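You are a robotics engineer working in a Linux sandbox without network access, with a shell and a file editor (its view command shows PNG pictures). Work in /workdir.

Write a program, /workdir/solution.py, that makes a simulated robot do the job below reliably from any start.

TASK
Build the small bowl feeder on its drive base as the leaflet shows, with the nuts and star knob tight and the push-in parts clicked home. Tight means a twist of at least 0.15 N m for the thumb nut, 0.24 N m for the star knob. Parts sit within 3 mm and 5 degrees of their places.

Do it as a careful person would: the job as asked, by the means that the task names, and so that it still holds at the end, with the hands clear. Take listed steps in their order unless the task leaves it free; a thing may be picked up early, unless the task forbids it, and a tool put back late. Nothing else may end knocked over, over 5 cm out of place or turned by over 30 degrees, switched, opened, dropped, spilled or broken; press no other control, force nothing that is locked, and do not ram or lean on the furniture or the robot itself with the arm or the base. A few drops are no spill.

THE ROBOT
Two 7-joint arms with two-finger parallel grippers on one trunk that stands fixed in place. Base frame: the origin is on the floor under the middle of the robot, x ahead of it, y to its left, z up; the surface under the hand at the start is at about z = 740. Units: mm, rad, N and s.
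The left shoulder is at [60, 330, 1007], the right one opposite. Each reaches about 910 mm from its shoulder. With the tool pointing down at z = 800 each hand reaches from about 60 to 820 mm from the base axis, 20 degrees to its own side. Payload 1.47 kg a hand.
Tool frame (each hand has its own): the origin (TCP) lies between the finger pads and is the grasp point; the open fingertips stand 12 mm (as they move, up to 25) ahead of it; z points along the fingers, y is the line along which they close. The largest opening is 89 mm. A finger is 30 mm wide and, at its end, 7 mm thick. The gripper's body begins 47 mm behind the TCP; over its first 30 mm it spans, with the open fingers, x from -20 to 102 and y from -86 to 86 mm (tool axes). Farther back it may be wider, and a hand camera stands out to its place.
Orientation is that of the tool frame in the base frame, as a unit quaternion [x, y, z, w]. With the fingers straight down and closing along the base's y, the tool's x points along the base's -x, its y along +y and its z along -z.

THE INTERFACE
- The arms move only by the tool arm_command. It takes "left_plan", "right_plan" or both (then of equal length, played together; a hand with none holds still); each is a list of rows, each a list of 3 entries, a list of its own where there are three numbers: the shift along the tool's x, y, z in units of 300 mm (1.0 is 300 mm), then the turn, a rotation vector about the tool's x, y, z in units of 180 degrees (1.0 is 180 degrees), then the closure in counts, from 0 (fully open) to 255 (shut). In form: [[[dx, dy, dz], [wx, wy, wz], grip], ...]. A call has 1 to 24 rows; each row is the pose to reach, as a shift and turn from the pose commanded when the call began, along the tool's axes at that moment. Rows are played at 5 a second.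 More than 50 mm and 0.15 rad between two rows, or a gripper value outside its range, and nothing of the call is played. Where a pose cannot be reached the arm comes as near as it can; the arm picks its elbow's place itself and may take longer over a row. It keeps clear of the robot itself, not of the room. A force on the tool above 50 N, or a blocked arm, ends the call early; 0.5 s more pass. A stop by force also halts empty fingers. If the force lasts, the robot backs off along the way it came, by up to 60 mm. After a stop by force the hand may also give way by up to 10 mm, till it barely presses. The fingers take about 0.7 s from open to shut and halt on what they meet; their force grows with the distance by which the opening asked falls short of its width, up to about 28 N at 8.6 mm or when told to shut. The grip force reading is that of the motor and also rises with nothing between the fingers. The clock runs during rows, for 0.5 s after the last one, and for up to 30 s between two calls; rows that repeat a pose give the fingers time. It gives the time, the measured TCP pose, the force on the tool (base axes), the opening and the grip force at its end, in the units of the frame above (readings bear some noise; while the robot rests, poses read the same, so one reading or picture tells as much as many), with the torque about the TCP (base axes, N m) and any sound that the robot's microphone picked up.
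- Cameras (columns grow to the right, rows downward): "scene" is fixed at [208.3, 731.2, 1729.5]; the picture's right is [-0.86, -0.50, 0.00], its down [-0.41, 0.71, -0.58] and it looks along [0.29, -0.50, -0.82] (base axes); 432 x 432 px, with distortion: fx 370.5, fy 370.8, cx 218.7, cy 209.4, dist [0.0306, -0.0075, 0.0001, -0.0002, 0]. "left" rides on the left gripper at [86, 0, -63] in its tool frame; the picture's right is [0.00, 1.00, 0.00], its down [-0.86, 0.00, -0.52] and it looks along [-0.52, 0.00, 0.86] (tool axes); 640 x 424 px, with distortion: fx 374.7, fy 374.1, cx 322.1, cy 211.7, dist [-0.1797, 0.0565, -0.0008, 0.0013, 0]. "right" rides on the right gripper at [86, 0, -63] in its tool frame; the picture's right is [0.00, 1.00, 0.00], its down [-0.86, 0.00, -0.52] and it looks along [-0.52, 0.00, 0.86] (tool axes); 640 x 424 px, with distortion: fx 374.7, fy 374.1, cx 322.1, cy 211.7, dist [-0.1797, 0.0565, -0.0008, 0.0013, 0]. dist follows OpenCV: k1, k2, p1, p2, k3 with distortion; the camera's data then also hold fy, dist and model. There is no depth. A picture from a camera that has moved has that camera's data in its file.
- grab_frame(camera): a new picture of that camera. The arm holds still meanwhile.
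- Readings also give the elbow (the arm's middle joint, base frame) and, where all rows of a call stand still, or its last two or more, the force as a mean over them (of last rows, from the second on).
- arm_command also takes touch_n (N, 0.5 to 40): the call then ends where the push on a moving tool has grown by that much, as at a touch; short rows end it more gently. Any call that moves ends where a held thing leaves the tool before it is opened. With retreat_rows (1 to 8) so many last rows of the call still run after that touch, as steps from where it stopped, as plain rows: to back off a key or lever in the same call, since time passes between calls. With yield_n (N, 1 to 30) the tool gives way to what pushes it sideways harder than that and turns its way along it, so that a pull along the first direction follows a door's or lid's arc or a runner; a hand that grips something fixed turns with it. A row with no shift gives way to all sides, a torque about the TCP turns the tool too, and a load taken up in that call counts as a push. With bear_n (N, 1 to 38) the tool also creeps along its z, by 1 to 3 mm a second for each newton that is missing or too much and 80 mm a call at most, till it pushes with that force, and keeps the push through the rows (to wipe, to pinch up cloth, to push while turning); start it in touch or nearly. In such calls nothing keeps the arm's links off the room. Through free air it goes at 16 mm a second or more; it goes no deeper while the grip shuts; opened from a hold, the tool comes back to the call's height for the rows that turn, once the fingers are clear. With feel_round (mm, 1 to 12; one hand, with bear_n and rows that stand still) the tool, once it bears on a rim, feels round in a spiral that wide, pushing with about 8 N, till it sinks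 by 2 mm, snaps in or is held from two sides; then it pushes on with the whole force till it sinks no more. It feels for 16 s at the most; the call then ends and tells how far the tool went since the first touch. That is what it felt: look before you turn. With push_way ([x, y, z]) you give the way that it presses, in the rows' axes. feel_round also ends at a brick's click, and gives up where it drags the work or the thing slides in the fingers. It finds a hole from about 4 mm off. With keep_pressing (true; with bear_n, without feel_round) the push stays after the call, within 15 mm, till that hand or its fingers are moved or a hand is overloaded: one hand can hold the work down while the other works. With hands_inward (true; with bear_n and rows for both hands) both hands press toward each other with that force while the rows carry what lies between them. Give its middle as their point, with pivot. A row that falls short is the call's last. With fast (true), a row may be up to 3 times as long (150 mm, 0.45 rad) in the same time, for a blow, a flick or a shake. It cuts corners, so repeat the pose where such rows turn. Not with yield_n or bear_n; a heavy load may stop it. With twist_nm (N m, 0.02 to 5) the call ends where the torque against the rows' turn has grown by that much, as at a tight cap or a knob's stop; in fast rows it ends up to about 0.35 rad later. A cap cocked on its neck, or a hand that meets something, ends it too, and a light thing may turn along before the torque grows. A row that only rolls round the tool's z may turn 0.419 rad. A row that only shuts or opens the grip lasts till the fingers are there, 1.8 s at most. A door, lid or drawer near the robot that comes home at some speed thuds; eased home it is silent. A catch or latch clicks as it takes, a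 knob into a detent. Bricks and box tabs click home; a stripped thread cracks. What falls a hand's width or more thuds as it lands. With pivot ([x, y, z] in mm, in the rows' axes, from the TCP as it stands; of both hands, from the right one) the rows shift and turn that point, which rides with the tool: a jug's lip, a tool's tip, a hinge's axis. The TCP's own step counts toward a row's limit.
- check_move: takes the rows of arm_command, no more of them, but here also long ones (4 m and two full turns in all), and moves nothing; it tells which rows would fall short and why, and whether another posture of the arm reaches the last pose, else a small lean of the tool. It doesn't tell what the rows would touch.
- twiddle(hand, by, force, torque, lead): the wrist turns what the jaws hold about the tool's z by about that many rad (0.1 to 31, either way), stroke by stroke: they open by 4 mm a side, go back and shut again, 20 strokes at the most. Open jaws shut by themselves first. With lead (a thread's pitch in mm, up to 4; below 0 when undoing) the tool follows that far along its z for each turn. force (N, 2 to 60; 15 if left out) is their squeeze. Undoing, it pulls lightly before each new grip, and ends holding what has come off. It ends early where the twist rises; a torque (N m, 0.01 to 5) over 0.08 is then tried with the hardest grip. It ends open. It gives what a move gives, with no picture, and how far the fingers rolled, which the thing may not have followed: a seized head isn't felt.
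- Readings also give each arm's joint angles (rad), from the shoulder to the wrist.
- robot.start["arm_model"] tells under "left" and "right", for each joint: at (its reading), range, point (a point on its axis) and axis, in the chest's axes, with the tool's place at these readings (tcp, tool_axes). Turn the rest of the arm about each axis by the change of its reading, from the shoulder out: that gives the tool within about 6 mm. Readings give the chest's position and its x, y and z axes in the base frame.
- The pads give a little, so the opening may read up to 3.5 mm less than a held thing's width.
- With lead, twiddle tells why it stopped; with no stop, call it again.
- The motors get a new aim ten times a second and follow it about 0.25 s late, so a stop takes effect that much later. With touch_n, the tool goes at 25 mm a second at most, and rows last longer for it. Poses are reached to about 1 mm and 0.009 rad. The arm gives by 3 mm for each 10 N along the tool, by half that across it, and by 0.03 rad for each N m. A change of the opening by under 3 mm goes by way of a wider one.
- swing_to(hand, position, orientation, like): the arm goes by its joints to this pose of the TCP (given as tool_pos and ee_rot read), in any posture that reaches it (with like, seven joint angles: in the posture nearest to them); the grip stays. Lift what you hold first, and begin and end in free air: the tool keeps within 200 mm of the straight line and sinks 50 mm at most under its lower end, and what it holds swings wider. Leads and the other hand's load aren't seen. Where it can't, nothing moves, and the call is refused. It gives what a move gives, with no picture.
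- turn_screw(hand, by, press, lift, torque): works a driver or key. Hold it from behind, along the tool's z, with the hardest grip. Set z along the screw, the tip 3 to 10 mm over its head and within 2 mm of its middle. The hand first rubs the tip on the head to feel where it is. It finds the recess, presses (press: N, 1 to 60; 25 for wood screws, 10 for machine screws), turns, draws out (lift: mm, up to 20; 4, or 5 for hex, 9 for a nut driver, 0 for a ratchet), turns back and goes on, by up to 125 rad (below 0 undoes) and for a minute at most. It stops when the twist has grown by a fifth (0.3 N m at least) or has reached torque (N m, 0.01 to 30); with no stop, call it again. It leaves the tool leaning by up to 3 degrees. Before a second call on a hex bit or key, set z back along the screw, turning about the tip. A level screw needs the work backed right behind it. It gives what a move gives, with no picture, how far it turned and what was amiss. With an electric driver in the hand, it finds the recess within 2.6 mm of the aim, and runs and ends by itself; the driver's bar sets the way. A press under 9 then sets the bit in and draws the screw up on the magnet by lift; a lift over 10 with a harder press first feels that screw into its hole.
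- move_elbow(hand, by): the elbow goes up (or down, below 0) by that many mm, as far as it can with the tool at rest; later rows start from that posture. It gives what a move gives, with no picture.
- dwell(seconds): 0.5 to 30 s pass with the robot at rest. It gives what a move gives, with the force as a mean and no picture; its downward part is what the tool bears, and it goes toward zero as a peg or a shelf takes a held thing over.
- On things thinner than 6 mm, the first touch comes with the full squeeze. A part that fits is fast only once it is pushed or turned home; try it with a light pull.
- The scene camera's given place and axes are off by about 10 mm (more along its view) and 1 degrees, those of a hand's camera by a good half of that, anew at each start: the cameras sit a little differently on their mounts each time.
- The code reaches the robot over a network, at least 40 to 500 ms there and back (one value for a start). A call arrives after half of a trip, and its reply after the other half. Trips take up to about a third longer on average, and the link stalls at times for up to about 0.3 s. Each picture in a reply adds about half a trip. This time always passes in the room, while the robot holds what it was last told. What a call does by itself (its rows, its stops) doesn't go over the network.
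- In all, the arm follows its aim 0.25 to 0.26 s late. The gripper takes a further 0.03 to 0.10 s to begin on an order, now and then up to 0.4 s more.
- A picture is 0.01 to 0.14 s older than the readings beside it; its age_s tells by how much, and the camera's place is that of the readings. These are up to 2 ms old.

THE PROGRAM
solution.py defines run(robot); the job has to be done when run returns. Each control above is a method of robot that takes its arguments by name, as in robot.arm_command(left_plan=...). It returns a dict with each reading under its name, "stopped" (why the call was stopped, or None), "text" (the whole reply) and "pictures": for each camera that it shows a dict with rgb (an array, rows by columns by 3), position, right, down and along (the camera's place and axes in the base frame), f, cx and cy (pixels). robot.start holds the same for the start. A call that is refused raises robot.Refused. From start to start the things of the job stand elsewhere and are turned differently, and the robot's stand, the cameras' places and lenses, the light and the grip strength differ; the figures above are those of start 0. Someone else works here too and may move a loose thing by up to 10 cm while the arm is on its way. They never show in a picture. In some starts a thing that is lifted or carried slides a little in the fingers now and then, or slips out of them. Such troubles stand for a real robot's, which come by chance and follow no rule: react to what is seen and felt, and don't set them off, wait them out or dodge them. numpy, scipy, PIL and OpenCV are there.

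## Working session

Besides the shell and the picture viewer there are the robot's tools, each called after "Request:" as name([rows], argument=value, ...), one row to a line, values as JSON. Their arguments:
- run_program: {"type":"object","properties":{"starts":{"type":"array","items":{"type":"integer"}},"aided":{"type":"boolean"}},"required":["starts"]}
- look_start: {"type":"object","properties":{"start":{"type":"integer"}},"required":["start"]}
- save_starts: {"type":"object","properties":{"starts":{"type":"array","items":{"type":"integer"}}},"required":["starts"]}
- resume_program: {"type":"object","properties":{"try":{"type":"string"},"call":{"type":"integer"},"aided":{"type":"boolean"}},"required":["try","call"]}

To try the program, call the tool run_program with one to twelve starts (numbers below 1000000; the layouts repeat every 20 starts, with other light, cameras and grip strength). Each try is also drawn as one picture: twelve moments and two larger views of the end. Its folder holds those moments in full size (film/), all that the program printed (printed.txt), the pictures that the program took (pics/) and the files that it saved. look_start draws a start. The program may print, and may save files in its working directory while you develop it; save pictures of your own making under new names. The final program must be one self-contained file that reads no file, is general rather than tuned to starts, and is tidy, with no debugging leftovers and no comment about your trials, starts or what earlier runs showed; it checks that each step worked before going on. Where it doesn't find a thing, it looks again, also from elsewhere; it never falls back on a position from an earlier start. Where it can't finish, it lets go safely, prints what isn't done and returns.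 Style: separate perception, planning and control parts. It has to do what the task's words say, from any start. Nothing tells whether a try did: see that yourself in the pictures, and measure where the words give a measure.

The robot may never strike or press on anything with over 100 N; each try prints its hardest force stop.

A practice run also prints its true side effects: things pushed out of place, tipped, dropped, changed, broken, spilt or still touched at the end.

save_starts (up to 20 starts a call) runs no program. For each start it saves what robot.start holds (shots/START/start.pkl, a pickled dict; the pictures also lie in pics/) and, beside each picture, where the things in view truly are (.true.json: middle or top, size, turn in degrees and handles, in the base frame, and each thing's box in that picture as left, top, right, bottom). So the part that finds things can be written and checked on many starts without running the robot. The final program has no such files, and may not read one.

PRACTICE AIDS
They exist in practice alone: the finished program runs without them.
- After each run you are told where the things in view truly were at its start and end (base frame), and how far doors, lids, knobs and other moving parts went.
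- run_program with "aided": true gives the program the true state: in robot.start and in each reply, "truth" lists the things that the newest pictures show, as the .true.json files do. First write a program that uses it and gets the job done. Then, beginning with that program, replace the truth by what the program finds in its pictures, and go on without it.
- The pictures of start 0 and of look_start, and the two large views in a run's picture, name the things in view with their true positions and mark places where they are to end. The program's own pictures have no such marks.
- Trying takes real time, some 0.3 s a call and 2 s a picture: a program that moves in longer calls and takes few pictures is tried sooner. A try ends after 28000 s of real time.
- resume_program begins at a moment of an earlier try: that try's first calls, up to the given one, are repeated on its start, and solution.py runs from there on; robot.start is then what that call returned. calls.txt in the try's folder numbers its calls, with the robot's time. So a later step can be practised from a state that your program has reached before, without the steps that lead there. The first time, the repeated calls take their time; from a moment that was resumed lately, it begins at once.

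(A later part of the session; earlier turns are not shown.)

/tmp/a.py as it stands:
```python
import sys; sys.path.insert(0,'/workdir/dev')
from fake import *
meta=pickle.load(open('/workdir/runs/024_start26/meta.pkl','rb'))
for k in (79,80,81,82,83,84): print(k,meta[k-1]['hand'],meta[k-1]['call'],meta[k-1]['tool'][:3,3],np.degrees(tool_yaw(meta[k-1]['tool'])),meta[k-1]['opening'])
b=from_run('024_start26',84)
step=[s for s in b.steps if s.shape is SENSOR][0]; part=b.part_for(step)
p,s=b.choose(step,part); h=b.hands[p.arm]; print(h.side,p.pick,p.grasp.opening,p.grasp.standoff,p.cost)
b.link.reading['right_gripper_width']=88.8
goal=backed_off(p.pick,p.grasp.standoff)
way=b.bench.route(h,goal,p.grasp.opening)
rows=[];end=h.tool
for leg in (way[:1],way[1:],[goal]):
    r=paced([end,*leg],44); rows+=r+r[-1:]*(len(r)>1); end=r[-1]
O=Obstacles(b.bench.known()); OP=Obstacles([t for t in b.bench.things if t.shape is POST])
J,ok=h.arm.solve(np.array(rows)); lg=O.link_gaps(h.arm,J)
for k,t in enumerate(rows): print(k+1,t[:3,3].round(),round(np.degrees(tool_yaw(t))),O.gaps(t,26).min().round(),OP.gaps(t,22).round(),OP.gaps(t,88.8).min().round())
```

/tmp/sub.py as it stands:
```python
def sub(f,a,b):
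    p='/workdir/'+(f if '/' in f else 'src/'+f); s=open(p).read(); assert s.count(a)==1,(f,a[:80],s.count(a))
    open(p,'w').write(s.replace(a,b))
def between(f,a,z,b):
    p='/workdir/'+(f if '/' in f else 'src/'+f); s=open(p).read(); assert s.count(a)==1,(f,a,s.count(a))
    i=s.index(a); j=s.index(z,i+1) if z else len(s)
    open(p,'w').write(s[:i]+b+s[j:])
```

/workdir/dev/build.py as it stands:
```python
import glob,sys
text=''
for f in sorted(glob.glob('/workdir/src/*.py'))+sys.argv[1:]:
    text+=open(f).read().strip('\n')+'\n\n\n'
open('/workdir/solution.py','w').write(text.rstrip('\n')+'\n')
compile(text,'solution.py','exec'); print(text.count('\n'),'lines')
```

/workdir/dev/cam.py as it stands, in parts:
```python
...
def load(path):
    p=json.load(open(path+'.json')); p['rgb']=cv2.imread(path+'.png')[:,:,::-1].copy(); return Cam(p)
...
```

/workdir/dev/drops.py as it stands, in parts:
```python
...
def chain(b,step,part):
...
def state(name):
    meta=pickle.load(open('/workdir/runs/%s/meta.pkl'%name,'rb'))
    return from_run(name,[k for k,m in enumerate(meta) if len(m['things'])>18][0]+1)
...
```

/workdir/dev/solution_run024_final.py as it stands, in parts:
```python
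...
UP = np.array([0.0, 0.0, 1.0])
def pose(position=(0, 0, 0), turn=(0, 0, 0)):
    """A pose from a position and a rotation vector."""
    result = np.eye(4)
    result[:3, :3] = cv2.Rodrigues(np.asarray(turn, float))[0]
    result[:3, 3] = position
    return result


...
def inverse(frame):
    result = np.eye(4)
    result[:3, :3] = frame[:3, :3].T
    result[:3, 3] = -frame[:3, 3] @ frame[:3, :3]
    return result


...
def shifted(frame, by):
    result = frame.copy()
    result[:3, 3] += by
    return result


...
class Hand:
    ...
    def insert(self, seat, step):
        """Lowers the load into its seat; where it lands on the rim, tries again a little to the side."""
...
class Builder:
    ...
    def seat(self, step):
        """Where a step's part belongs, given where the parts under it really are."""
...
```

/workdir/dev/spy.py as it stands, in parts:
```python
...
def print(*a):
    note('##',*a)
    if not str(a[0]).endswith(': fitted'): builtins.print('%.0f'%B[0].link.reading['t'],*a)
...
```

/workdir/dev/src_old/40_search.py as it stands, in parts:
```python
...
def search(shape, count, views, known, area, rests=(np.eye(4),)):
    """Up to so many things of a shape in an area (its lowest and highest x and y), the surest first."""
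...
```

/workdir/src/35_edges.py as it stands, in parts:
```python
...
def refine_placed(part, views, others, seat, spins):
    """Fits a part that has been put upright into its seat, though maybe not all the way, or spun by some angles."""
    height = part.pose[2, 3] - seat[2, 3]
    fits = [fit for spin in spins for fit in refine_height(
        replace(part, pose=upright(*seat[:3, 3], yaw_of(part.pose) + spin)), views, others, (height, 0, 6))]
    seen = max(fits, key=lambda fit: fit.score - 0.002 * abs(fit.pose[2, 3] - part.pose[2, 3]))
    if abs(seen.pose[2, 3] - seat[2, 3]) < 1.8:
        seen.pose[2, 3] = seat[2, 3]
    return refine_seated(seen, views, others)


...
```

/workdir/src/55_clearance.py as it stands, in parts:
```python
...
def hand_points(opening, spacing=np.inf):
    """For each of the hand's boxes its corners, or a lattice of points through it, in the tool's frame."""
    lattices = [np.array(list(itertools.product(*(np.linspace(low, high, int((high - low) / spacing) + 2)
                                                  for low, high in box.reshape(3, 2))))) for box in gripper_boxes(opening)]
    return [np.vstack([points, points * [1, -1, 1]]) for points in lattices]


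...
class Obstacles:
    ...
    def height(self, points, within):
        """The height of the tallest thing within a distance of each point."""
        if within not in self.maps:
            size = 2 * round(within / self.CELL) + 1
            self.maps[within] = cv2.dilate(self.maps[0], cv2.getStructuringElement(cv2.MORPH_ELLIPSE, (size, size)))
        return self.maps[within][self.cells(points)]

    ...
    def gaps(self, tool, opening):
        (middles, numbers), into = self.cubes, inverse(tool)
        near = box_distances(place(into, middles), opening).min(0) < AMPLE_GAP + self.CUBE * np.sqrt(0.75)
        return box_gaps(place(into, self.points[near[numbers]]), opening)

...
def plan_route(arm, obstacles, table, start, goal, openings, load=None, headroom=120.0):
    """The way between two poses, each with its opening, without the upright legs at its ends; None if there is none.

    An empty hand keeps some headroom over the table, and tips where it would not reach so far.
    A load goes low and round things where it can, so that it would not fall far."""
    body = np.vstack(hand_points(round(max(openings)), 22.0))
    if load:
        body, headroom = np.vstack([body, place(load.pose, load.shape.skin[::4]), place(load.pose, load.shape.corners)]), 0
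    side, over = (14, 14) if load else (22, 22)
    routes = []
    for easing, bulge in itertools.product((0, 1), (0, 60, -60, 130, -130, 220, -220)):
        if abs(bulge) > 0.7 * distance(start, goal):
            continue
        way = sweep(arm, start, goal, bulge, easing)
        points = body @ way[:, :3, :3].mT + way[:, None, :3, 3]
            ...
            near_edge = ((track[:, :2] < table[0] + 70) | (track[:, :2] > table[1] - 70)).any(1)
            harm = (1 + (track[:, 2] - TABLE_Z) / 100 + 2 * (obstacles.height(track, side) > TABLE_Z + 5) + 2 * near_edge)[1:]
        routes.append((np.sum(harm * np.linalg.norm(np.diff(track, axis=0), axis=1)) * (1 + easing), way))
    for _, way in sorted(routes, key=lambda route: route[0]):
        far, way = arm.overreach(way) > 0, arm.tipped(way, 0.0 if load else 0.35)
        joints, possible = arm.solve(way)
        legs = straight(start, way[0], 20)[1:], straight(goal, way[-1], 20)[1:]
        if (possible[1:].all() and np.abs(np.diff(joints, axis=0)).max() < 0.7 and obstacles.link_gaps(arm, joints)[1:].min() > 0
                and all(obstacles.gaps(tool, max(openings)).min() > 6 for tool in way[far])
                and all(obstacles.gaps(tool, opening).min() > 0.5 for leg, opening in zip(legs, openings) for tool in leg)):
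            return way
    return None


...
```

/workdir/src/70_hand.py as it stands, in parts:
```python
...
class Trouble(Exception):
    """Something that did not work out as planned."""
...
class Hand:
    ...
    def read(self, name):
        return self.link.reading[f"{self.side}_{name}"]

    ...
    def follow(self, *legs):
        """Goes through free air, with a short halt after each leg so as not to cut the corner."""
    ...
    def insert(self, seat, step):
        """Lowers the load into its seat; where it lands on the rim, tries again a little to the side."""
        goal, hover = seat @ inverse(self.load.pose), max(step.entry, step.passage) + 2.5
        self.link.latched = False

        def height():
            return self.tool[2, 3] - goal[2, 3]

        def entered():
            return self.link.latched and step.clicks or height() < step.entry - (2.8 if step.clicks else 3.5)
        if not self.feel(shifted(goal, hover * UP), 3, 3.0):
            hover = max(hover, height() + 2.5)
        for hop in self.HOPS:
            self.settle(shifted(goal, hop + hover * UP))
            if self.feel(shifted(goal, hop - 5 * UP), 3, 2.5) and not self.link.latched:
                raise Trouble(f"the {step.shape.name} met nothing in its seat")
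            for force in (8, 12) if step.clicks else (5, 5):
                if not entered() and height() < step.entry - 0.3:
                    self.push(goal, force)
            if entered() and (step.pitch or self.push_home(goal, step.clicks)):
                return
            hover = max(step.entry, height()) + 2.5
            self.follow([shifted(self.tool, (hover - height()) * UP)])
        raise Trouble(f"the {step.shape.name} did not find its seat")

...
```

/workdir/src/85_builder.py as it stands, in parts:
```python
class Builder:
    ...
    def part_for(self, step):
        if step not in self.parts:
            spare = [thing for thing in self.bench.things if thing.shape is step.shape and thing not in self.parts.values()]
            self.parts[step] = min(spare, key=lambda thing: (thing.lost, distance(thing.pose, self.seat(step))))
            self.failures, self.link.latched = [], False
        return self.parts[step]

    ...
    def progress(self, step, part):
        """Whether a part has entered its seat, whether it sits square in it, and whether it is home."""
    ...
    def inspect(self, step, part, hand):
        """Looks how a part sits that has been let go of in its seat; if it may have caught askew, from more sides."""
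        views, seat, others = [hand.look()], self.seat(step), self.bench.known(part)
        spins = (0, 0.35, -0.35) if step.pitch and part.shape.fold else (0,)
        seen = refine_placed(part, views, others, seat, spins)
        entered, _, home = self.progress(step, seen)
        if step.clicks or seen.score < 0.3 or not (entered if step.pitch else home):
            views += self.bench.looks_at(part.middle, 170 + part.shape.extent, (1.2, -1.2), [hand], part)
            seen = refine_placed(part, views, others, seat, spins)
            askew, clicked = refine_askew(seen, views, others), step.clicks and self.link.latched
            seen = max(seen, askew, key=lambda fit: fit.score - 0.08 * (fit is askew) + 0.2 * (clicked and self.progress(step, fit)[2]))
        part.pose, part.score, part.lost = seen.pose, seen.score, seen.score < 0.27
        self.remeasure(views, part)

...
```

```bash
cd /workdir && cp -r src dev/src_run024 && python - <<'E'
exec(open('/workdir/dev/sub.py').read())
sub('55_clearance.py','''    body = np.vstack(hand_points(round(max(openings)), 22.0))
''','''    widths = {round(width) for width in np.linspace(*openings, 3)}
    body = np.vstack(hand_points(max(widths), 22.0) + [finger for width in widths - {max(widths)} for finger in hand_points(width, 22.0)[:3]])
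''')
sub('55_clearance.py','''all(obstacles.gaps(tool, max(openings)).min() > 6 for tool in way[far])''','''all(obstacles.gaps(tool, width).min() > 6 for tool in way[far] for width in widths)''')
sub('35_edges.py','''    if abs(seen.pose[2, 3] - seat[2, 3]) < 1.8:
''','''    if seen.pose[2, 3] < seat[2, 3] + 1.8:
''')
between('70_hand.py','''        goal, hover = seat @ inverse(self.load.pose), max(step.entry, step.passage) + 2.5
''','''        def height():''','''        goal, rim = seat @ inverse(self.load.pose), max(step.entry, step.passage)
        hover, self.link.latched = rim + 2.5, False

''')
sub('70_hand.py','''            hover = max(step.entry, height()) + 2.5
            self.follow([shifted(self.tool, (hover - height()) * UP)])
''','''            hover, early = max(step.entry, height()) + 2.5, height() - rim
            self.follow([shifted(self.tool, (hover - height()) * UP)])
            if early > 8:
                self.load.pose = inverse(self.tool) @ shifted(self.tool @ self.load.pose, -early * UP)
                raise Trouble(f"the {step.shape.name} has slid down in the fingers")
''')
E
python dev/build.py dev/spy.py; OMP_NUM_THREADS=1 python /tmp/a.py; cat dev/drops.py; cat dev/off.py; grep -n "square post" -A14 runs/024_start26/trace.txt | grep -v identify | cut -c1-170 | sed -n 1,90p
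```

```text
2344 lines
79 right 521 [527.3 -76.5 999.7] 144.83367367315145 88.8
80 right 525 [ 478.7   -1.6 1000.7] -77.82081894747587 88.8
81 left 531 [ 450.7 -191.4  815.4] 68.23812569992559 48.0
82 left 540 [493.8 -15.  967.8] 90.08098358224557 38.0
83 left 551 [495.6 -15.2 993.1] 89.51381598915884 47.7
84 right 556 [ 740.  -280.9  825.8] 105.2054145875585 26.1
right [[   0.96    0.27    0.    739.9 ]
 [   0.27   -0.96    0.   -279.26]
 [   0.      0.     -1.    777.62]
 [   0.      0.      0.      1.  ]] 22.0 50.0 0.21927239608937665
1 [ 330. -430. 1100.] -135 23.0 [23. 23. 23. 23. 23. 23. 23. 23. 23. 23. 23.] 23.0
2 [ 353. -419. 1067.] -137 23.0 [23. 23. 23. 23. 23. 23. 23. 23. 23. 23. 23.] 23.0
3 [ 376. -407. 1033.] -139 23.0 [23. 23. 23. 23. 23. 23. 23. 23. 23. 23. 23.] 23.0
4 [ 400. -395.  999.] -141 23.0 [23. 23. 23. 23. 23. 23. 23. 23. 23. 23. 23.] 23.0
5 [ 427. -381.  971.] -143 23.0 [23. 23. 23. 23. 23. 23. 23. 23. 23. 23. 23.] 23.0
6 [ 464. -364.  971.] -146 23.0 [23. 23. 23. 23. 23. 23. 23. 23. 23. 23. 23.] 23.0
7 [ 503. -348.  971.] -149 23.0 [23. 23. 23. 23. 23. 23. 23. 23. 23. 23. 23.] 23.0
8 [ 543. -333.  971.] -151 23.0 [23. 23. 23. 23. 23. 23. 23. 23. 23. 23. 23.] 23.0
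9 [ 584. -321.  971.] -154 23.0 [23. 23. 23. 23. 23. 23. 23. 23. 23. 23. 23.] 23.0
10 [ 627. -310.  971.] -157 23.0 [23. 23. 23. 23. 23. 23. 23. 23. 23. 23. 23.] 23.0
11 [ 666. -300.  971.] -160 23.0 [23. 23. 23. 23. 23. 23. 23. 23. 23. 23. 23.] 23.0
12 [ 706. -289.  959.] -162 23.0 [23. 23. 23. 23. 23. 23. 23. 23. 23. 23. 23.] 23.0
13 [ 732. -282.  925.] -164 23.0 [23. 23. 23. 23. 23. 23. 23. 23. 23. 23. 23.] 23.0
14 [ 740. -279.  914.] -165 23.0 [23. 23. 23. 23. 23. 23. 23. 23. 23. 23. 23.] 23.0
15 [ 740. -279.  914.] -165 23.0 [23. 23. 23. 23. 23. 23. 23. 23. 23. 23. 23.] 23.0
16 [ 740. -279.  871.] -165 23.0 [23. 23. 23. 23. 23. 23. 23. 23. 23. 23. 23.] 23.0
17 [ 740. -279.  828.] -165 19.0 [23. 23. 23. 23. 23. 23. 23. 23. 19. 23. 23.] 19.0
18 [ 740. -279.  828.] -165 19.0 [23. 23. 23. 23. 23. 23. 23. 23. 19. 23. 23.] 19.0
# offline: chains of plans for parts that have fallen somewhere near their way
from fake import *
from multiprocessing import Pool
from scipy.spatial import cKDTree, ConvexHull
HULL={}
def rest(shape,T):
    if shape not in HULL: HULL[shape]=(ConvexHull(shape.corners).equations,shape.skin.mean(0)*[1,1,0.9 if shape is not CONE else 0.65])
    eq,c=HULL[shape]; d=-T[2,:3]; h=-(eq[:,:3]@c+eq[:,3]); d0=d
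    for _ in range(30):
        k=np.argmax(eq[:,:3]@d/h); d=eq[k,:3]
    if d[2]<-0.99: d=-UP
    R=Rotation.align_vectors([-UP],[T[:3,:3]@d])[0].as_matrix()@T[:3,:3]
    P=np.eye(4); P[:3,:3]=R; P[:3,3]=np.r_[place(T,c)[:2],TABLE_Z+((shape.corners-c)@d).max()]-R@c
    return P
def chain(b,step,part):
    b.staged=None; b.failures=[]; b.beyond_grip=part; out=[]; old={t:t.pose for t in b.bench.things}; done=[]
    def transfer(step,q,p,s):
        out.append('%s%s %.0f/%.1f l%d'%('' if q is part else q.shape.name+':','seat' if s else 'tab',p.cost,p.grasp.cost,lean(p.pick)))
        if s: return done.append(1)
        q.pose=rest(q.shape,p.goal@inverse(p.grasp.pose)); b.staged=q
        out[-1]+=' ->t%d'%np.degrees(np.arccos(q.pose[2,2].clip(-1,1)))
    b.transfer=transfer
    for n in range(8):
        try: b.fetch(step,part)
        except Stuck: out.append('NONE'); break
        if done: break
    for t in old: t.pose=old[t]
    return bool(done),out
def state(name):
    meta=pickle.load(open('/workdir/runs/%s/meta.pkl'%name,'rb'))
    return from_run(name,[k for k,m in enumerate(meta) if len(m['things'])>18][0]+1)
def f(name):
    b=state(name); rng=np.random.default_rng(int(name.split('start')[1])+SEED); res=[]
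    for ks,step in enumerate(b.steps):
        part=b.part_for(step); home=part.pose.copy(); seat=b.seat(step)
        tree=cKDTree(np.vstack([place(t.pose,t.shape.skin)[:,:2] for t in b.bench.known(part)]))
        for k in range(TRIES):
            for _ in range(200):
                a=rng.uniform(0,2*PI); u=rng.uniform()**2; T=np.eye(4); T[:3,:3]=Rotation.random(rng=rng).as_matrix()
                if part.shape in (BOWL,PLATE) or rng.uniform()<.15: T=upright(yaw=rng.uniform(0,7))
                if part.shape is BOWL: T=upright(yaw=rng.uniform(0,7))
                T[:3,3]=home[:3,3]*(1-u)+seat[:3,3]*u+rng.uniform(0,130)*np.array([np.cos(a),np.sin(a),0])
                part.pose=rest(part.shape,T); pts=place(part.pose,part.shape.skin)[:,:2]
                gap=tree.query(pts)[0].min()
                if gap>2.5 and (pts>b.bench.table[0]+5).all() and (pts<b.bench.table[1]-5).all(): break
            else: continue
            P=part.pose.copy(); d=min(np.hypot(*(part.middle-a.shoulder)[:2]) for a in b.hands); t0=time.time()
            if ONLY and part.shape.name not in ONLY: continue
            ok,out=chain(b,step,part); res.append((name,ks,P,ok,out,gap,d))
            if not ok: print('%s %-14s %s tilt %d d %d gap %d: %s %.0fs'%(name,part.shape.name,P[:2,3].round(),np.degrees(np.arccos(P[2,2].clip(-1,1))),d,gap,out,time.time()-t0),flush=True)
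        part.pose=seat; part.fitted=True
    return res
ONLY=os.environ.get('ONLY') and os.environ['ONLY'].split(',')
if __name__=='__main__':
    TRIES=int(sys.argv[1]); SEED=int(sys.argv[2])
    cv2.setNumThreads(1)
    names={}
    for d in sorted(glob.glob('/workdir/runs/02[02]_*')): names[int(d.split('start')[1])%20]=os.path.basename(d)
    with Pool(2) as p: res=sum(p.map(f,sys.argv[3:] or list(names.values()),1),[])
    pickle.dump(res,open('drops%d.pkl'%SEED,'wb'))
    print(len(res),'cases, failed',sum(not r[3] for r in res),'chain lengths',np.bincount([len(r[4]) for r in res if r[3]]))
from lib import *
NAMES={'fuse carrier':FUSE,'plug-in relay':RELAY,'leaf spring pack':SPRING}
for s in [*LOOSE,PILLAR,POST]: NAMES[s.name]=s
def loadpic(f):
    p=json.load(open(f+'.json')); p['rgb']=cv2.imread(f+'.png')[:,:,::-1].copy(); return p
def loadviews(d):
    log=json.load(open(d+'/log.json'))
    fs=[f[:-4] for f in sorted(glob.glob(d+'/pics/*.png')) if not os.path.basename(f).startswith('000')]
    cams={'left':Camera(),'right':Camera()}; out=[]; truth={}
    for f,l in zip(fs,log):
        v=View(loadpic(f),cams[l['hand']],pose(l[l['hand']+'_tool_pos'],Rotation.from_quat(l[l['hand']+'_ee_rot']).as_rotvec()),l[l['hand']+'_gripper_width']); v.tag=l['tag']; v.hand=l['hand']; v.log=l; out.append(v)
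        for t in l['truth'] or []: truth[(t['name'],tuple(t['centre']))]=t
    return out,cams,list(truth.values())
def sheet(ims,cols,path,scale=1):
    ims=[cv2.resize(i,None,fx=scale,fy=scale,interpolation=cv2.INTER_CUBIC if scale>1 else cv2.INTER_AREA) for i in ims]
    h=max(i.shape[0] for i in ims); w=max(i.shape[1] for i in ims)
    ims=[cv2.copyMakeBorder(i,0,h-i.shape[0],0,w-i.shape[1],cv2.BORDER_CONSTANT) for i in ims]
    while len(ims)%cols: ims.append(np.zeros_like(ims[0]))
    cv2.imwrite(path,np.vstack([np.hstack(ims[r:r+cols]) for r in range(0,len(ims),cols)])[:,:,::-1])
def overlay(v,things,s=1,crop=None,size=300,others=None):
    uv=[v.project(edge_points(t,v,[o for o in (others if others is not None else things) if o is not t])[0]) for t in things]
    uv=np.vstack(uv+[np.zeros((0,2))])
    M=np.array([[s,0,0],[0,s,0.]]); shape=tuple((v.size*s).astype(int))
    if crop is not None:
        c=v.project(place(crop.pose,crop.shape.corners)); c=np.clip(c,0,v.size); m=(c.min(0)+c.max(0))/2; s=size/((c.max(0)-c.min(0)).max()+24)
        M=np.array([[s,0,size/2-m[0]*s],[0,s,size/2-m[1]*s]]); shape=(size,size)
    im=cv2.warpAffine((255*(v.rgb/255.)**.75).astype('u1'),M,shape,flags=cv2.INTER_CUBIC)
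    for p in uv*s+M[:,2]: cv2.circle(im,tuple(np.round(p*16).astype(int)),12,(255,0,255),-1,cv2.LINE_AA,4)
    return im
RUNS=['runs/006_start1']+sorted(glob.glob('runs/007_*'))
BYNAME={s.name:s for s in [*LOOSE,PILLAR,POST,BASE,RACK,LEAFLET]}
class Run:
    """pictures of a run with the program's state; r[n] is picture n (1-based, as in trace)"""
    def __init__(s,name):
        s.d='/workdir/runs/'+name; s.meta=pickle.load(open(s.d+'/meta.pkl','rb'))
        s.fs=[f[:-4] for f in sorted(glob.glob(s.d+'/pics/*.png'),key=lambda f:int(os.path.basename(f).split('_')[0])) if not os.path.basename(f).startswith('000')]
        s.cams={'left':Camera(),'right':Camera()}; s.v={}
        for k,(f,m) in enumerate(zip(s.fs,s.meta)):
            p=json.load(open(f+'.json')); ax=np.transpose([p['right'],p['down'],p['along']])
            s.cams[m['hand']].compare(pose(p['position'],Rotation.from_matrix(ax).as_rotvec()),m['tool'])
        for h in s.cams: s.cams[h].offset=s.meta[-1]['offs'][h]
        for k in range(1,min(15,len(s.meta))): s[k]
    def __len__(s): return len(s.meta)
    def __getitem__(s,n):
        if n not in s.v:
            m=s.meta[n-1]; v=View(loadpic(s.fs[n-1]),s.cams[m['hand']],m['tool'],m['opening']); v.m=m; v.hand=m['hand']
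            v.things=[Thing(BYNAME[a],b,fitted=c,lost=d) for a,b,c,d in m['things'] if a in BYNAME]
            v.load=m['load'] and Thing(BYNAME[m['load'][0]],m['load'][1]); v.held=v.load and Thing(v.load.shape,v.tool@v.load.pose)
            s.v[n]=v
        return s.v[n]
313: 580  1861 pick square post [ 664.7 -319.8    4. ] tilt 0 yaw -0 right cost 0.1 grip 0.0 lean 0 -> 0 to [614.9   0.2  12. ] tilt 0 yaw 90
314: 584  1876   confirm square post pic 89 [-0.4  5.  -0. ] 0.61
315: 584  1876 ## square post: it has been moved; trying again
316: 584  1876 pick square post [ 664.2 -314.8    4. ] tilt 0 yaw 0 right cost 0.1 grip 0.0 lean 0 -> 0 to [614.9   0.2  12. ] tilt 0 yaw 90
317: 587  1881   confirm square post pic 90 [-0.   0.1 -0. ] 0.64
318- 590  1888   gripped 14.1
319- 593  1895   held pic 91 [-4.4 -0.4  0.6] [ 0.3 -3.  -0.4] 0.48 734
320- 594  1899     feel 3 [ 0.2 -0.2 34.1] F [0.2, 0.2, -1.3] w 14.1 
321- 598  1905     feel 3 [ 0.1  0.5 31. ] F [-0.9, -0.4, 0.4] w 14.1 
322- 599  1907     feel 5 [ 0.1  1.  30.9] F [1.2, -0.3, 1.2] w 14.1 
323- 600  1908     feel 5 [-0.1  1.2 30.7] F [1.0, -0.1, 1.4] w 14.1 
324- 605  1916     feel 3 [-0.7  1.1 30.7] F [0.8, 0.3, 0.3] w 14.1 
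325- 606  1918     feel 5 [-0.6  0.9 30.7] F [-0.3, 0.6, 0.7] w 14.1 
326- 607  1919     feel 5 [-0.5  1.  30.7] F [1.0, -0.1, -0.2] w 14.1 
327- 610  1926     feel 3 [ 0.1 -2.6 -2. ] F [0.0, 0.7, 0.6] w 14.1 
328- 611  1928     feel 8 [ 0.1 -1.4 -2.5] F [-0.3, -0.2, 4.7] w 14.1 
329: 615  1932     seated square post pic 92 [-0.4  0.  -0. ] 0.44 522
330- 615  1932     placed pic 92 1 [-0.4 -0.   8.7] (-2.5) 0.44
331: 622  1948     seated square post pic 94 [-0.5 -0.8 -0. ] 0.21 985
332- 622  1948     placed pic 94 3 [-0.3 -0.2 -2.7] (-2.5) 0.21
333- 622  1948     askew [ 0.1  7.9 -2.2] 10.9 deg 0.38
334- 622  1948   inspect [-0.6 -9.4 -3.4] angle 10.6  (np.False_, np.False_, np.False_) 
335: 622  1948 pick square post [614.3  -9.2   8.6] tilt 11 yaw 91 right cost 4.7 grip 1.6 lean -15 -> -26 to [614.9   0.2  12. ] tilt 0 yaw -90
336: 625  1962   confirm square post pic 95 [-0.1  0.1 -0. ] 0.56
337- 630  1973   gripped 13.8
338- 633  1977   held pic 96 [-0.  0.  0.] [0. 0. 0.] 0.22 697
339- 634  1983     feel 3 [ 0.2 -0.1 34.4] F [-0.3, 0.1, -0.2] w 13.8 
340- 635  1988     feel 3 [-0.6 -0.9 -0.9] F [0.1, -1.0, -0.5] w 13.8 
341- 636  1989     feel 8 [-0.4 -0.  -1.3] F [-1.8, -2.2, 5.1] w 13.8 
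342: 640  1994     seated square post pic 97 [-1.   0.3 -0. ] 0.45 205
343- 640  1994     placed pic 97 1 [-1.5 -0.   9.3] (-1.3) 0.45
344: 649  2014     seated square post pic 99 [-1.2  0.5 -0. ] 0.36 828
345- 649  2014     placed pic 99 3 [-0.8 -0.4 -2.2] (-1.3) 0.36
346- 649  2014     askew [-0.3 -0.7  0.9] 0.5 deg 0.36
347- 649  2014   inspect [-0.8 -0.4 -2.2] angle 0.9  (np.True_, np.True_, np.False_) 
348: 649  2014 pick square post [614.1  -0.2   9.8] tilt 1 yaw -89 left cost 0.0 grip 0.0 lean 1 -> 0 to [614.9   0.2  12. ] tilt 0 yaw -90
349: 655  2032   confirm square post pic 100 [ 0.3 -0.8 -0. ] 0.75
350- 658  2039   gripped 14.2
351- 661  2043   held pic 101 [-0. -0.  0.] [-0.  0. -0.] 0.27 356
352- 662  2047     feel 3 [-0.7 -0.5 33.3] F [0.4, -1.0, -0.9] w 14.2 
353- 666  2055     feel 3 [ 0.3 -0.  -2. ] F [0.7, -1.2, 0.3] w 14.2 
354- 667  2057     feel 8 [ 0.6  0.2 -2. ] F [-0.5, 0.6, 5.3] w 14.2 
355: 672  2063     seated square post pic 102 [ 0.1 -0.  -0. ] 0.62 216
356- 672  2063     placed pic 102 1 [ 0.2 -0.2 -6.4] (-2.0) 0.62
357: 679  2078     seated square post pic 104 [ 0.6 -0.4 -0. ] 0.40 1044
358- 679  2078     placed pic 104 3 [ 1.3 -1.  -6.3] (-2.0) 0.40
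359- 679  2078     askew [-0.1 -1.5  1.5] 1.6 deg 0.41
360- 679  2078   inspect [ 1.3 -1.  -6.3] angle 1.5  (np.False_, np.False_, np.False_) 
361: 679  2078 pick square post [616.2  -0.8   5.7] tilt 1 yaw -89 left cost 0.0 grip 0.0 lean 1 -> 0 to [614.9   0.2  12. ] tilt 0 yaw -90
362: 685  2093   confirm square post pic 105 [-0.  -0.4  0. ] 0.64
363- 690  2103   gripped 14.2
364- 693  2107   held pic 106 [-13.9  -0.4   5.9] [ 0.3 -9.4  0.1] 0.45 463
365- 694  2112     feel 3 [ 1.6  1.2 34.1] F [0.4, 0.1, -0.5] w 14.2 
366- 698  2119     feel 3 [-0.3  0.4 19.4] F [0.5, 0.2, -0.7] w 14.2 
367- 699  2121     feel 8 [-0.3  0.1 19.4] F [0.4, -0.2, 0.5] w 14.2 
368- 700  2124     feel 12 [-0.3  0.8 19.3] F [-0.5, -0.8, 0.9] w 14.2 
369- 701  2127     feel 16 [-0.3 -0.5 19.2] F [-0.1, 0.4, 0.9] w 14.2 
370- 702  2131     feel 20 [ 0.6 -2.1 17.3] F [-0.2, 0.2, -0.9] w 14.2 
371- 703  2136     feel 26 [ 0.6 -5.2  7.6] F [-2.4, -2.0, 19.4] w 14.2 
372: 709  2143     seated square post pic 107 [-1.  0. -0.] 0.35 262
373- 709  2143     placed pic 107 1 [-0.  -0.2  4.9] (7.3) 0.35
374: 716  2158     seated square post pic 109 [-1.3 -2.6 -0. ] 0.19 1135
375- 716  2158     placed pic 109 3 [-0.2 -1.   4.7] (7.3) 0.19
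376- 716  2158     askew [-0.  -2.5 -0.2] 2.1 deg 0.18
377- 716  2158   inspect [-0.2 -1.   4.7] angle 4.9 lost (np.True_, np.False_, np.False_) 
378: 716  2158   relocate square post pic 110 [614.8  -0.8  16.7] tilt 1 yaw -95
379- 728  2191   check bowl 0.40/6639 plate 0.51/86 coil 0.46/322 cone 0.73/1511 rail 0.66/3348 pack 0.00/0 pack 0.27/334 pack 0.36/292 knob 0.54/538 nut 0.00/0 fuse 0.62
383: 738  2238   relocated square post [556.6 -68.8  71.9] tilt 112 yaw -73 pic 115 
384: 738  2238 pick square post [556.6 -68.8  71.9] tilt 112 yaw -73 right cost 11.7 grip 1.6 lean -43 -> 69 to [614.9   0.2  12. ] tilt 0 yaw 90
385: 741  2256   confirm square post pic 116 [ 0.1  0.3 -0. ] 0.76
386- 745  2265   gripped 13.8
387- 749  2277   held pic 117 [7.7 0.1 4.2] [-0.2 -0.7 -0.2] 0.51 318
388- 750  2280     feel 3 [-0.6  0.4 33.9] F [-0.5, 0.6, -0.8] w 13.8 
389- 754  2286     feel 3 [ 0.7  0.6 23.6] F [-0.3, 0.0, 0.9] w 13.8 
390- 755  2288     feel 8 [ 0.2  2.  23.2] F [-0.9, 0.4, 0.2] w 13.8 
391- 756  2290     feel 12 [ 0.3  1.  23.2] F [0.0, -0.2, 0.9] w 13.8 
392- 757  2293     feel 16 [ 0.3  5.3 22.3] F [0.3, 0.2, 0.6] w 13.8 
393- 758  2297     feel 20 [ 1.   9.6 20.7] F [-1.1, 0.0, 0.7] w 13.8 
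394- 759  2302     feel 26 [ 1.4 14.3  6.8] F [-6.7, -1.6, 23.6] w 14.4 
395: 765  2309     seated square post pic 118 [ 1.   7.7 -0.2] 0.54 411
396- 765  2309     placed pic 118 1 [0.5 1.3 7. ] (6.9) 0.54
397: 773  2327     seated square post pic 120 [ 1.1  1.2 -0. ] 0.30 894
398- 773  2327     placed pic 120 3 [-0.1 -0.   0. ] (6.9) 0.30
399- 773  2327     askew [-0.3  5.5 -1.1] 10.3 deg 0.39
400- 773  2327   inspect [ -0.2 -10.7   0.6] angle 11.2  (np.False_, np.False_, np.False_) 
401: 773  2327 pick square post [614.7 -10.6  12.6] tilt 11 yaw 91 right cost 4.8 grip 1.6 lean -15 -> -26 to [614.9   0.2  12. ] tilt 0 yaw -90
402: 776  2340   confirm square post pic 121 [ 1.2 -0.3  0. ] 0.35
403: 779  2348 ## square post: the fingers met something on their way in; trying again
404: 779  2348 pick square post [615.9 -10.9  12.6] tilt 11 yaw 91 right cost 4.8 grip 1.6 lean 10 -> 21 to [614.9   0.2  12. ] tilt 0 yaw 90
405: 783  2363 ## square post: the square post is not where it was; trying again
```

```bash
cd /workdir && python - <<'E'
import glob,re
for f in sorted(glob.glob('runs/02[0-4]_*/trace.txt')):
    L=open(f).read().split('\n'); cur=None; hs=[]
    for i,l in enumerate(L):
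        m=re.search(r' pick ([a-z ]+) \[',l)
        if m: cur=m.group(1); hs=[]
        if cur=='square post':
            if 'placed' in l or 'askew' in l: hs.append(re.sub(r'\s+',' ',l[11:]).replace(' placed pic','').strip())
            if 'inspect' in l: print(f[5:16],' | '.join(hs)); hs=[]
E
```

```text
020_start16 87 1 [-0.3 0.2 -0. ] (-0.2) 0.47
020_start18 99 1 [ 0.8 0. -0. ] (-0.0) 0.52
020_start19 87 1 [ 0.7 0.1 -0. ] (-0.1) 0.54
020_start25 87 1 [0.3 0.1 0. ] (0.3) 0.46
020_start29 92 1 [ 0.3 0.1 -0. ] (-0.0) 0.44
020_start31 101 1 [-0.2 0. -0. ] (-0.5) 0.45
020_start32 91 1 [0.6 0.3 0. ] (-0.1) 0.67
020_start33 92 1 [-0.2 0.1 -0. ] (0.1) 0.55
020_start34 87 1 [-0. -0. 0.] (0.2) 0.53
020_start35 90 1 [-0.4 0. -0. ] (-0.1) 0.41
022_start38 110 1 [0.4 0.3 0. ] (-0.2) 0.63
022_start40 92 1 [-0.2 0.1 -0. ] (0.1) 0.40
022_start41 92 1 [-0.3 0.1 0. ] (-0.2) 0.50
022_start42 117 1 [ 0.7 0.5 -0. ] (-0.0) 0.64
022_start43 96 1 [-0.3 0.1 -0. ] (-0.0) 0.46
022_start44 131 1 [ 0.7 0.2 -0. ] (0.1) 0.38
022_start46 91 1 [-0.5 0. -0. ] (-0.1) 0.53
022_start47 97 1 [0.7 0.2 0. ] (-0.0) 0.64
022_start50 126 1 [-0.5 -0. -0. ] (-0.0) 0.41
022_start53 89 1 [-0.2 0. -0. ] (-0.1) 0.45
023_start21 89 1 [0.2 0.1 0. ] (-0.2) 0.77
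023_start22 91 1 [ 0.1 0.4 -0. ] (-0.1) 0.55
023_start39 95 1 [-0.1 -0. -0. ] (0.2) 0.62
023_start49 87 1 [ 0.4 -0. -0. ] (-0.0) 0.54
023_start52 89 1 [ 0.6 0.1 -0. ] (0.3) 0.46
023_start54 131 1 [ 0.4 -0. -0. ] (-0.0) 0.62
023_start55 95 1 [-0.1 0.1 -0. ] (-0.3) 0.65
023_start56 104 1 [ 1. 0.2 -0. ] (-0.1) 0.53
023_start57 94 1 [ 0.1 -0. 0. ] (-0.0) 0.65
023_start68 90 1 [1.1 0.2 0. ] (-0.0) 0.46
024_start23 92 1 [ 0.2 0.1 -0. ] (0.1) 0.67
024_start24 97 1 [-0.1 0.1 -0. ] (-0.2) 0.69
024_start26 92 1 [-0.4 -0. 8.7] (-2.5) 0.44 | 94 3 [-0.3 -0.2 -2.7] (-2.5) 0.21 | askew [ 0.1 7.9 -2.2] 10.9 deg 0.38
024_start26 97 1 [-1.5 -0. 9.3] (-1.3) 0.45 | 99 3 [-0.8 -0.4 -2.2] (-1.3) 0.36 | askew [-0.3 -0.7 0.9] 0.5 deg 0.36
024_start26 102 1 [ 0.2 -0.2 -6.4] (-2.0) 0.62 | 104 3 [ 1.3 -1. -6.3] (-2.0) 0.40 | askew [-0.1 -1.5 1.5] 1.6 deg 0.41
024_start26 107 1 [-0. -0.2 4.9] (7.3) 0.35 | 109 3 [-0.2 -1. 4.7] (7.3) 0.19 | askew [-0. -2.5 -0.2] 2.1 deg 0.18
024_start26 118 1 [0.5 1.3 7. ] (6.9) 0.54 | 120 3 [-0.1 -0. 0. ] (6.9) 0.30 | askew [-0.3 5.5 -1.1] 10.3 deg 0.39
024_start26 140 1 [-0.3 -0.3 0. ] (-4.2) 0.53
024_start27 91 1 [-0. 0.2 -0. ] (-0.1) 0.63
024_start28 140 1 [-0.3 0.1 -0. ] (-0.2) 0.62
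024_start30 87 1 [-0.8 0.3 0. ] (0.1) 0.51
024_start36 96 1 [0.1 0.1 0. ] (0.1) 0.79
024_start45 120 1 [ 0.5 0.1 -0. ] (-0.1) 0.49
024_start51 109 1 [-0.6 -0.1 -2. ] (-0.0) 0.64
024_start58 87 1 [0. 0.1 0. ] (-0.0) 0.67
024_start59 97 1 [-0.5 0.1 -2. ] (0.1) 0.48 | 99 3 [-0.6 0.4 0. ] (0.1) 0.37 | askew [-0. 0.1 0.2] 0.2 deg 0.37
024_start60 104 1 [-0.1 -0. -0. ] (-0.0) 0.68
```

```bash
cd /workdir && python - <<'E'
exec(open('/workdir/dev/sub.py').read())
sub('85_builder.py','''        entered, _, home = self.progress(step, seen)
        if step.clicks or seen.score < 0.3 or not (entered if step.pitch else home):
''','''        entered, _, home = np.all([self.progress(step, part), self.progress(step, seen)], 0)
        if step.clicks or seen.score < 0.3 or not (entered if step.pitch else home):
''')
E
python dev/build.py dev/spy.py; cat dev/lib.py | head -20; cat dev/build.py
cat > /tmp/b.py <<'E'
import sys; sys.path.insert(0,'/workdir/dev')
from drops import *
def g(name):
    b=state(name); res=[]
    for step in b.steps:
        part=b.part_for(step); seat=b.seat(step)
        ok,out=chain(b,step,part)
        if not ok or len(out)>1: res.append('%s %s'%(step.shape.name.split()[-1],'+'.join(o.split()[1] if ' ' in o else o for o in out)))
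        part.pose=seat; part.fitted=True
    return name+' '+'; '.join(res)
if __name__=='__main__':
    cv2.setNumThreads(1)
    names={}
    for d in sorted(glob.glob('/workdir/runs/02[0234]_*')): names[int(d.split('start')[1])%20]=os.path.basename(d)
    with Pool(2) as p:
        for r in p.imap(g,list(names.values())): print(r,flush=True)
E
time OMP_NUM_THREADS=1 python /tmp/b.py
```

```text
2344 lines
import glob, sys, json, pickle, os, time
sys.path.insert(0,'/workdir/dev')
for _f in sorted(glob.glob('/workdir/src/*.py')): exec(compile(open(_f).read(),_f,'exec'))
np.set_printoptions(precision=2,suppress=True,linewidth=200)
import glob,sys
text=''
for f in sorted(glob.glob('/workdir/src/*.py'))+sys.argv[1:]:
    text+=open(f).read().strip('\n')+'\n\n\n'
open('/workdir/solution.py','w').write(text.rstrip('\n')+'\n')
compile(text,'solution.py','exec'); print(text.count('\n'),'lines')
024_start36 
023_start57 relay 14/2.2+0/0.0
024_start58 
024_start59 
024_start60 
024_start45 
023_start49 
024_start51 
023_start52 
022_start53 
023_start54 switch 7/3.6+1/0.0
023_start55 rail 8/3.5+0/0.0
023_start21 
023_start22 
024_start23 
024_start24 
024_start26 
024_start27 fuse 11/3.7+0/0.0
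024_start28 pack 5/0.3+1/0.0
024_start30 
real	1m23.281s
user	2m25.871s
sys	0m0.830s
```

```bash
cd /workdir && cat src/00_head.py src/10_solids.py src/50_kinematics.py
```

```text
"""Builds the small bowl feeder on its drive base.

The file has five parts: the shapes of the kit, perception (finding those shapes in
the hand cameras' pictures), planning (reach and clearance), control (moving, gripping,
fitting, screwing) and the job itself. Lengths are in mm, angles in rad, forces in N,
and poses are 4 x 4 matrices in the robot's base frame.
"""
import itertools
import re
from collections import Counter
from contextlib import suppress
from dataclasses import dataclass, replace
from functools import cache, cached_property, partial

import cv2
import numpy as np
from scipy.spatial import ConvexHull, KDTree
from scipy.spatial.transform import Rotation

PI = np.pi
TABLE_Z = 740.0
UP = np.array([0.0, 0.0, 1.0])


def pose(position=(0, 0, 0), turn=(0, 0, 0)):
    """A pose from a position and a rotation vector."""
    result = np.eye(4)
    result[:3, :3] = cv2.Rodrigues(np.asarray(turn, float))[0]
    result[:3, 3] = position
    return result


def poses_of(turns, positions):
    """A stack of poses from rotation matrices and positions."""
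    result = np.tile(np.eye(4), (len(positions), 1, 1))
    result[:, :3, :3], result[:, :3, 3] = turns, positions
    return result


def upright(x=0.0, y=0.0, z=0.0, yaw=0.0):
    c, s = np.cos(yaw), np.sin(yaw)
    return np.array([[c, -s, 0, x], [s, c, 0, y], [0, 0, 1, z], [0, 0, 0, 1.0]])


def inverse(frame):
    result = np.eye(4)
    result[:3, :3] = frame[:3, :3].T
    result[:3, 3] = -frame[:3, 3] @ frame[:3, :3]
    return result


def place(frame, points):
    """Points given in a frame, as seen from outside it."""
    return np.asarray(points, float) @ frame[:3, :3].T + frame[:3, 3]


def shifted(frame, by):
    result = frame.copy()
    result[:3, 3] += by
    return result


def rotation_vector(frame):
    return Rotation.from_matrix(frame[:3, :3]).as_rotvec()


def halfway(a, b):
    between = inverse(a) @ b
    return a @ pose(between[:3, 3] / 2, rotation_vector(between) / 2)


def yaw_of(frame):
    return np.arctan2(frame[1, 0], frame[0, 0])


def wrap(angle, period=2 * PI):
    return (angle + period / 2) % period - period / 2


def unit(vectors):
    return vectors / np.maximum(np.linalg.norm(vectors, axis=-1, keepdims=True), 1e-9)


def turned_down(directions):
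    """The least turns that make directions point straight down."""
    return Rotation.from_rotvec(unit(np.cross(UP, directions) + [1e-8, 0, 0]) * np.arccos(-directions[..., 2:].clip(-1, 1)))


def distance(a, b):
    return float(np.linalg.norm(a[:3, 3] - b[:3, 3]))


# ======================================================================================
# Shapes
# ======================================================================================

def circle(radius, z, x=0.0, y=0.0, sides=24, start=0.0):
    angle = start + np.arange(sides) * 2 * PI / sides
    return np.c_[x + radius * np.cos(angle), y + radius * np.sin(angle), np.full(sides, z)]


def oblong(length, width, z, x=0.0, y=0.0):
    return np.array([[1, 1, 0], [-1, 1, 0], [-1, -1, 0], [1, -1, 0]]) * [length / 2, width / 2, 0] + [x, y, z]


class Solid:
    """A convex body between two level outlines, with the rims of any holes in its ends."""
    closed = True

    def __init__(self, foot, head, colour, smooth=False, holes=()):
        self.foot, self.head, self.colour, self.smooth, self.holes = foot, head, colour, smooth, holes
        sides = unit(np.cross(np.roll(foot, -1, 0) - foot, head - foot))
        self.normals = np.vstack([sides, UP, -UP])
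        self.offsets = (self.normals * np.vstack([foot, head[:1], foot[:1]])).sum(1)

    def moved(self, frame):
        return Solid(place(frame, self.foot), place(frame, self.head), self.colour, self.smooth,
                     [place(frame, hole) for hole in self.holes])

    def edges(self):
        """Rows of: start, end, and the normals of the two faces where only an outline shows."""
        rows = [np.c_[ring, np.roll(ring, -1, 0), np.zeros((len(ring), 6))]
                for ring in (self.foot, self.head, *self.holes)]
        sides = self.normals[:-2] * self.smooth
        return np.vstack(rows + [np.c_[self.foot, self.head, sides, np.roll(sides, 1, 0)]])

    def faces(self):
        """For each face: its corners, its outward normal and its colour."""
        sides = np.stack([self.foot, np.roll(self.foot, -1, 0), np.roll(self.head, -1, 0), self.head], 1)
        if not self.closed:
            return [(side, way * normal, self.colour) for side, normal in zip(sides, self.normals) for way in (1, -1)]
        return ([(face, normal, self.colour) for face, normal in zip([*sides, self.head, self.foot], self.normals)]
                + [(hole, UP if hole[0, 2] > self.foot[0, 2] else -UP, "hole") for hole in self.holes])

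    def hides(self, points, eye):
        """Whether the body lies between each point and the eye."""
        outside = points @ self.normals.T - self.offsets + 0.25
        growth = (eye - points) @ self.normals.T
        crossing = -outside / np.where(np.abs(growth) < 1e-9, 1e-9, growth)
        enters = np.where(growth < 0, crossing, 0).max(1)
        leaves = np.where(growth >= 0, crossing, 1).min(1)
        return enters < leaves

    def skin(self, spacing):
        """Points spread over the sides and the top."""
        def steps(a, b):
            return int(np.linalg.norm(a - b, axis=-1).max() / spacing) + 2
        rings = np.stack([self.foot, self.head])
        after = np.roll(rings, -1, 1)
        foot, head = np.hstack(np.linspace(rings, after, steps(rings, after) - 1, endpoint=False))
        inner = np.broadcast_to(head.mean(0), head.shape) if self.closed else head
        points = np.vstack([*np.linspace(foot, head, steps(foot, head)), *np.linspace(head, inner, steps(head, inner))])
        return points[np.unique(np.round(points / (0.7 * spacing)), axis=0, return_index=True)[1]]


class Wall(Solid):
    """The thin side of an open vessel, seen from above."""
    closed = False

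    def hides(self, points, eye):
        inner, z = np.hypot(*self.holes[0][0, :2]), self.head[0, 2]
        at_rim = points + (eye - points) * ((z - points[:, 2]) / (eye[2] - points[:, 2]))[:, None]
        looks_in = (np.hypot(*at_rim[:, :2].T) <= inner) & (np.hypot(*points[:, :2].T) < inner + 3)
        return super().hides(points, eye) & ~looks_in


class Lobed(Solid):
    """A body with a wavy outline, which hides what its round core hides."""

    @cached_property
    def core(self):
        (r0, z0), (r1, z1) = ((np.hypot(*ring[:, :2].T).min(), ring[0, 2]) for ring in (self.foot, self.head))
        return drum(r0, z0, z1, self.colour, top=r1)

    def hides(self, points, eye):
        return self.core.hides(points, eye)


def block(length, width, z0, z1, colour, x=0.0, y=0.0, holes=()):
    return Solid(oblong(length, width, z0, x, y), oblong(length, width, z1, x, y), colour, holes=holes)


def drum(radius, z0, z1, colour, x=0.0, y=0.0, top=None, bore=None, foot_bore=None, sides=24):
    holes = [circle(size, z, x, y, sides) for size, z in ((bore, z1), (foot_bore, z0)) if size]
    return Solid(circle(radius, z0, x, y, sides), circle(top or radius, z1, x, y, sides), colour, True, holes)


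def socket(length, width, wall, z0, z1, colour, x=0.0, y=0.0):
    """Four walls round a pocket of the given size."""
    return block(length + 2 * wall, width + 2 * wall, z0, z1, colour, x, y, [oblong(length, width, z1, x, y)])


def thrice(*solids):
    return [solid.moved(upright(yaw=k * 2 * PI / 3)) for k in range(3) for solid in solids]


# ======================================================================================
# Planning
# ======================================================================================

def pointing_down(position, yaw, lean=0.0):
    """The tool pointing down. At yaw 0 its camera looks ahead; lean tips the fingers that way."""
    return upright(*position, yaw) @ pose(turn=(0, PI - lean, 0))


def tool_yaw(tools):
    return np.arctan2(-tools[..., 0, 1], tools[..., 1, 1])


def backed_off(tools, by):
    """Poses of the tool drawn back along its fingers."""
    return tools @ pose((0, 0, -by))


class Arm:
    """The kinematics of one arm, in the posture with the elbow up. Most methods take a stack of poses."""
    REST = np.array([0.0, 0.0, 0.0, 1.8, 0.0, 1.34, 0.0])
    MOVING = [0, 1, 3, 4, 5, 6]
    STRAIGHTEST = 0.62      # the elbow's angle, a little short of full stretch
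    CROSSING = 225.0        # how far it may work on the side of the other arm, which waits there
    HOVER_TIP = 0.1

    def __init__(self, model, chest):
        self.at = np.array(model["at"])
        self.limits = np.array(model["range"])
        self.points = place(chest, model["point"])
        self.axes = np.array(model["axis"]) @ chest[:3, :3].T
        self.tool = np.eye(4)
        self.tool[:3] = np.c_[np.transpose(model["tool_axes"]), model["tcp"]]
        self.tool = chest @ self.tool
        self.shoulder = self.points[1]
        self.sense, self.side = np.sign(self.axes[0, 2]), np.sign(self.shoulder[1])
        self.crosses = np.cross(np.eye(3), self.axes[:, None])
        self.wrist = place(inverse(self.tool), self.points[5])
        self.span = np.linalg.norm(self.forward(self.STRAIGHTEST * np.eye(7)[3:4])[1][0, 5] - self.shoulder)
        self.waiting = pointing_down([330, 430 * self.side, 1100], 0.75 * PI * self.side)

    def forward(self, joints):
        """The tool's poses, and a point on each joint's axis with that axis."""
        turns, shifts, points, axes = np.tile(np.eye(3), (len(joints), 1, 1)), np.zeros((len(joints), 3)), [], []
        for point, axis, cross, angles in zip(self.points, self.axes, self.crosses, (joints - self.at).T[..., None, None]):
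            points.append(turns @ point + shifts)
            axes.append(turns @ axis)
            turns = turns @ (np.eye(3) + np.sin(angles) * cross + (1 - np.cos(angles)) * (cross @ cross))
            shifts = points[-1] - turns @ point
        return poses_of(turns, shifts) @ self.tool, np.stack(points, 1), np.stack(axes, 1)

    def polar(self, tools):
        """Bearing and distance from the shoulder, and the wrist's roll (0 with the camera outward)."""
        dx, dy = (tools[..., :2, 3] - self.shoulder[:2]).T
        bearing = np.arctan2(dy, dx)
        return bearing, np.hypot(dx, dy), wrap(tool_yaw(tools) - bearing - PI)

    def overreach(self, tools):
        """By how much poses would take the wrist too far from the shoulder."""
        x, y, z = np.einsum("ni,nij->jn", self.shoulder - tools[:, :3, 3], tools[:, :3, :3])
        return np.hypot(np.hypot(x, y) - np.hypot(*self.wrist[:2]), z - self.wrist[2]) - self.span

    def within_span(self, tools):
        """A quick test that rules out most of the poses that the arm cannot take."""
        return self.overreach(tools) < 2

    def tipped(self, tools, most):
        """Poses with the fingers tipped away from the shoulder as far as the arm's reach asks for, up to an angle."""
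        axes = unit(np.cross(tools[:, :3, 2], tools[:, :3, 3] - self.shoulder))
        turns = Rotation.from_rotvec(axes * ((self.overreach(tools) + 1) / 220).clip(0, most)[:, None])
        return poses_of(turns.as_matrix() @ tools[:, :3, :3], tools[:, :3, 3])

    def hover(self, tool, by):
        """The pose from which the empty fingers come to another, or to which they leave it."""
        return self.tipped(backed_off(tool, by)[None], self.HOVER_TIP)[0]

    def solve(self, tools):
        """The joint angles for poses of the tool, and which of those poses the arm can take."""
        bearing, _, roll = self.polar(tools)
        joints = np.tile(self.REST, (len(tools), 1))
        joints[:, 0], joints[:, 6] = self.sense * bearing, -self.sense * roll
        for _ in range(22):
            now, points, axes = self.forward(joints)
            turn = Rotation.from_matrix(tools[:, :3, :3] @ now[:, :3, :3].mT).as_rotvec()
            error = np.c_[(tools[:, :3, 3] - now[:, :3, 3]) / 300, turn]
            if np.abs(error).max() < 1e-3:
                break
            slope = np.dstack([np.cross(axes, now[:, None, :3, 3] - points) / 300, axes])[:, self.MOVING]
            step = np.linalg.solve(slope @ slope.mT + 1e-3 * np.eye(6), slope @ error[..., None])[..., 0]
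            joints[:, self.MOVING] += step * 0.5 / np.abs(step).max(1, keepdims=True).clip(0.5)
            joints[:, 3] = joints[:, 3].clip(self.STRAIGHTEST)
        margin = np.minimum(joints - self.limits[:, 0], self.limits[:, 1] - joints)
        ends = np.stack([tools[:, :3, 3], points[:, 5], points[:, 6]], 1)
        clear = ((ends[..., 1] * self.side > -self.CROSSING) & (ends[..., 0] > 130)
                 & (np.linalg.norm(ends[..., :2] - self.shoulder[:2], axis=2) > 150)).all(1)
        return joints, (np.abs(error).max(1) < 2e-3) & (margin.min(1) > 0.05) & (margin[:, 6] > 0.25) & (joints[:, 5] > 0.3) & clear

    @staticmethod
    def strain(joints):
        """How awkward postures are: near full stretch, or with the wrist near the end of its travel."""
        return 5 * (0.85 - joints[:, 3]).clip(0) + 3 * (np.abs(joints[:, 6]) - 2.2).clip(0) + 0.3 * np.abs(joints[:, 4])
```

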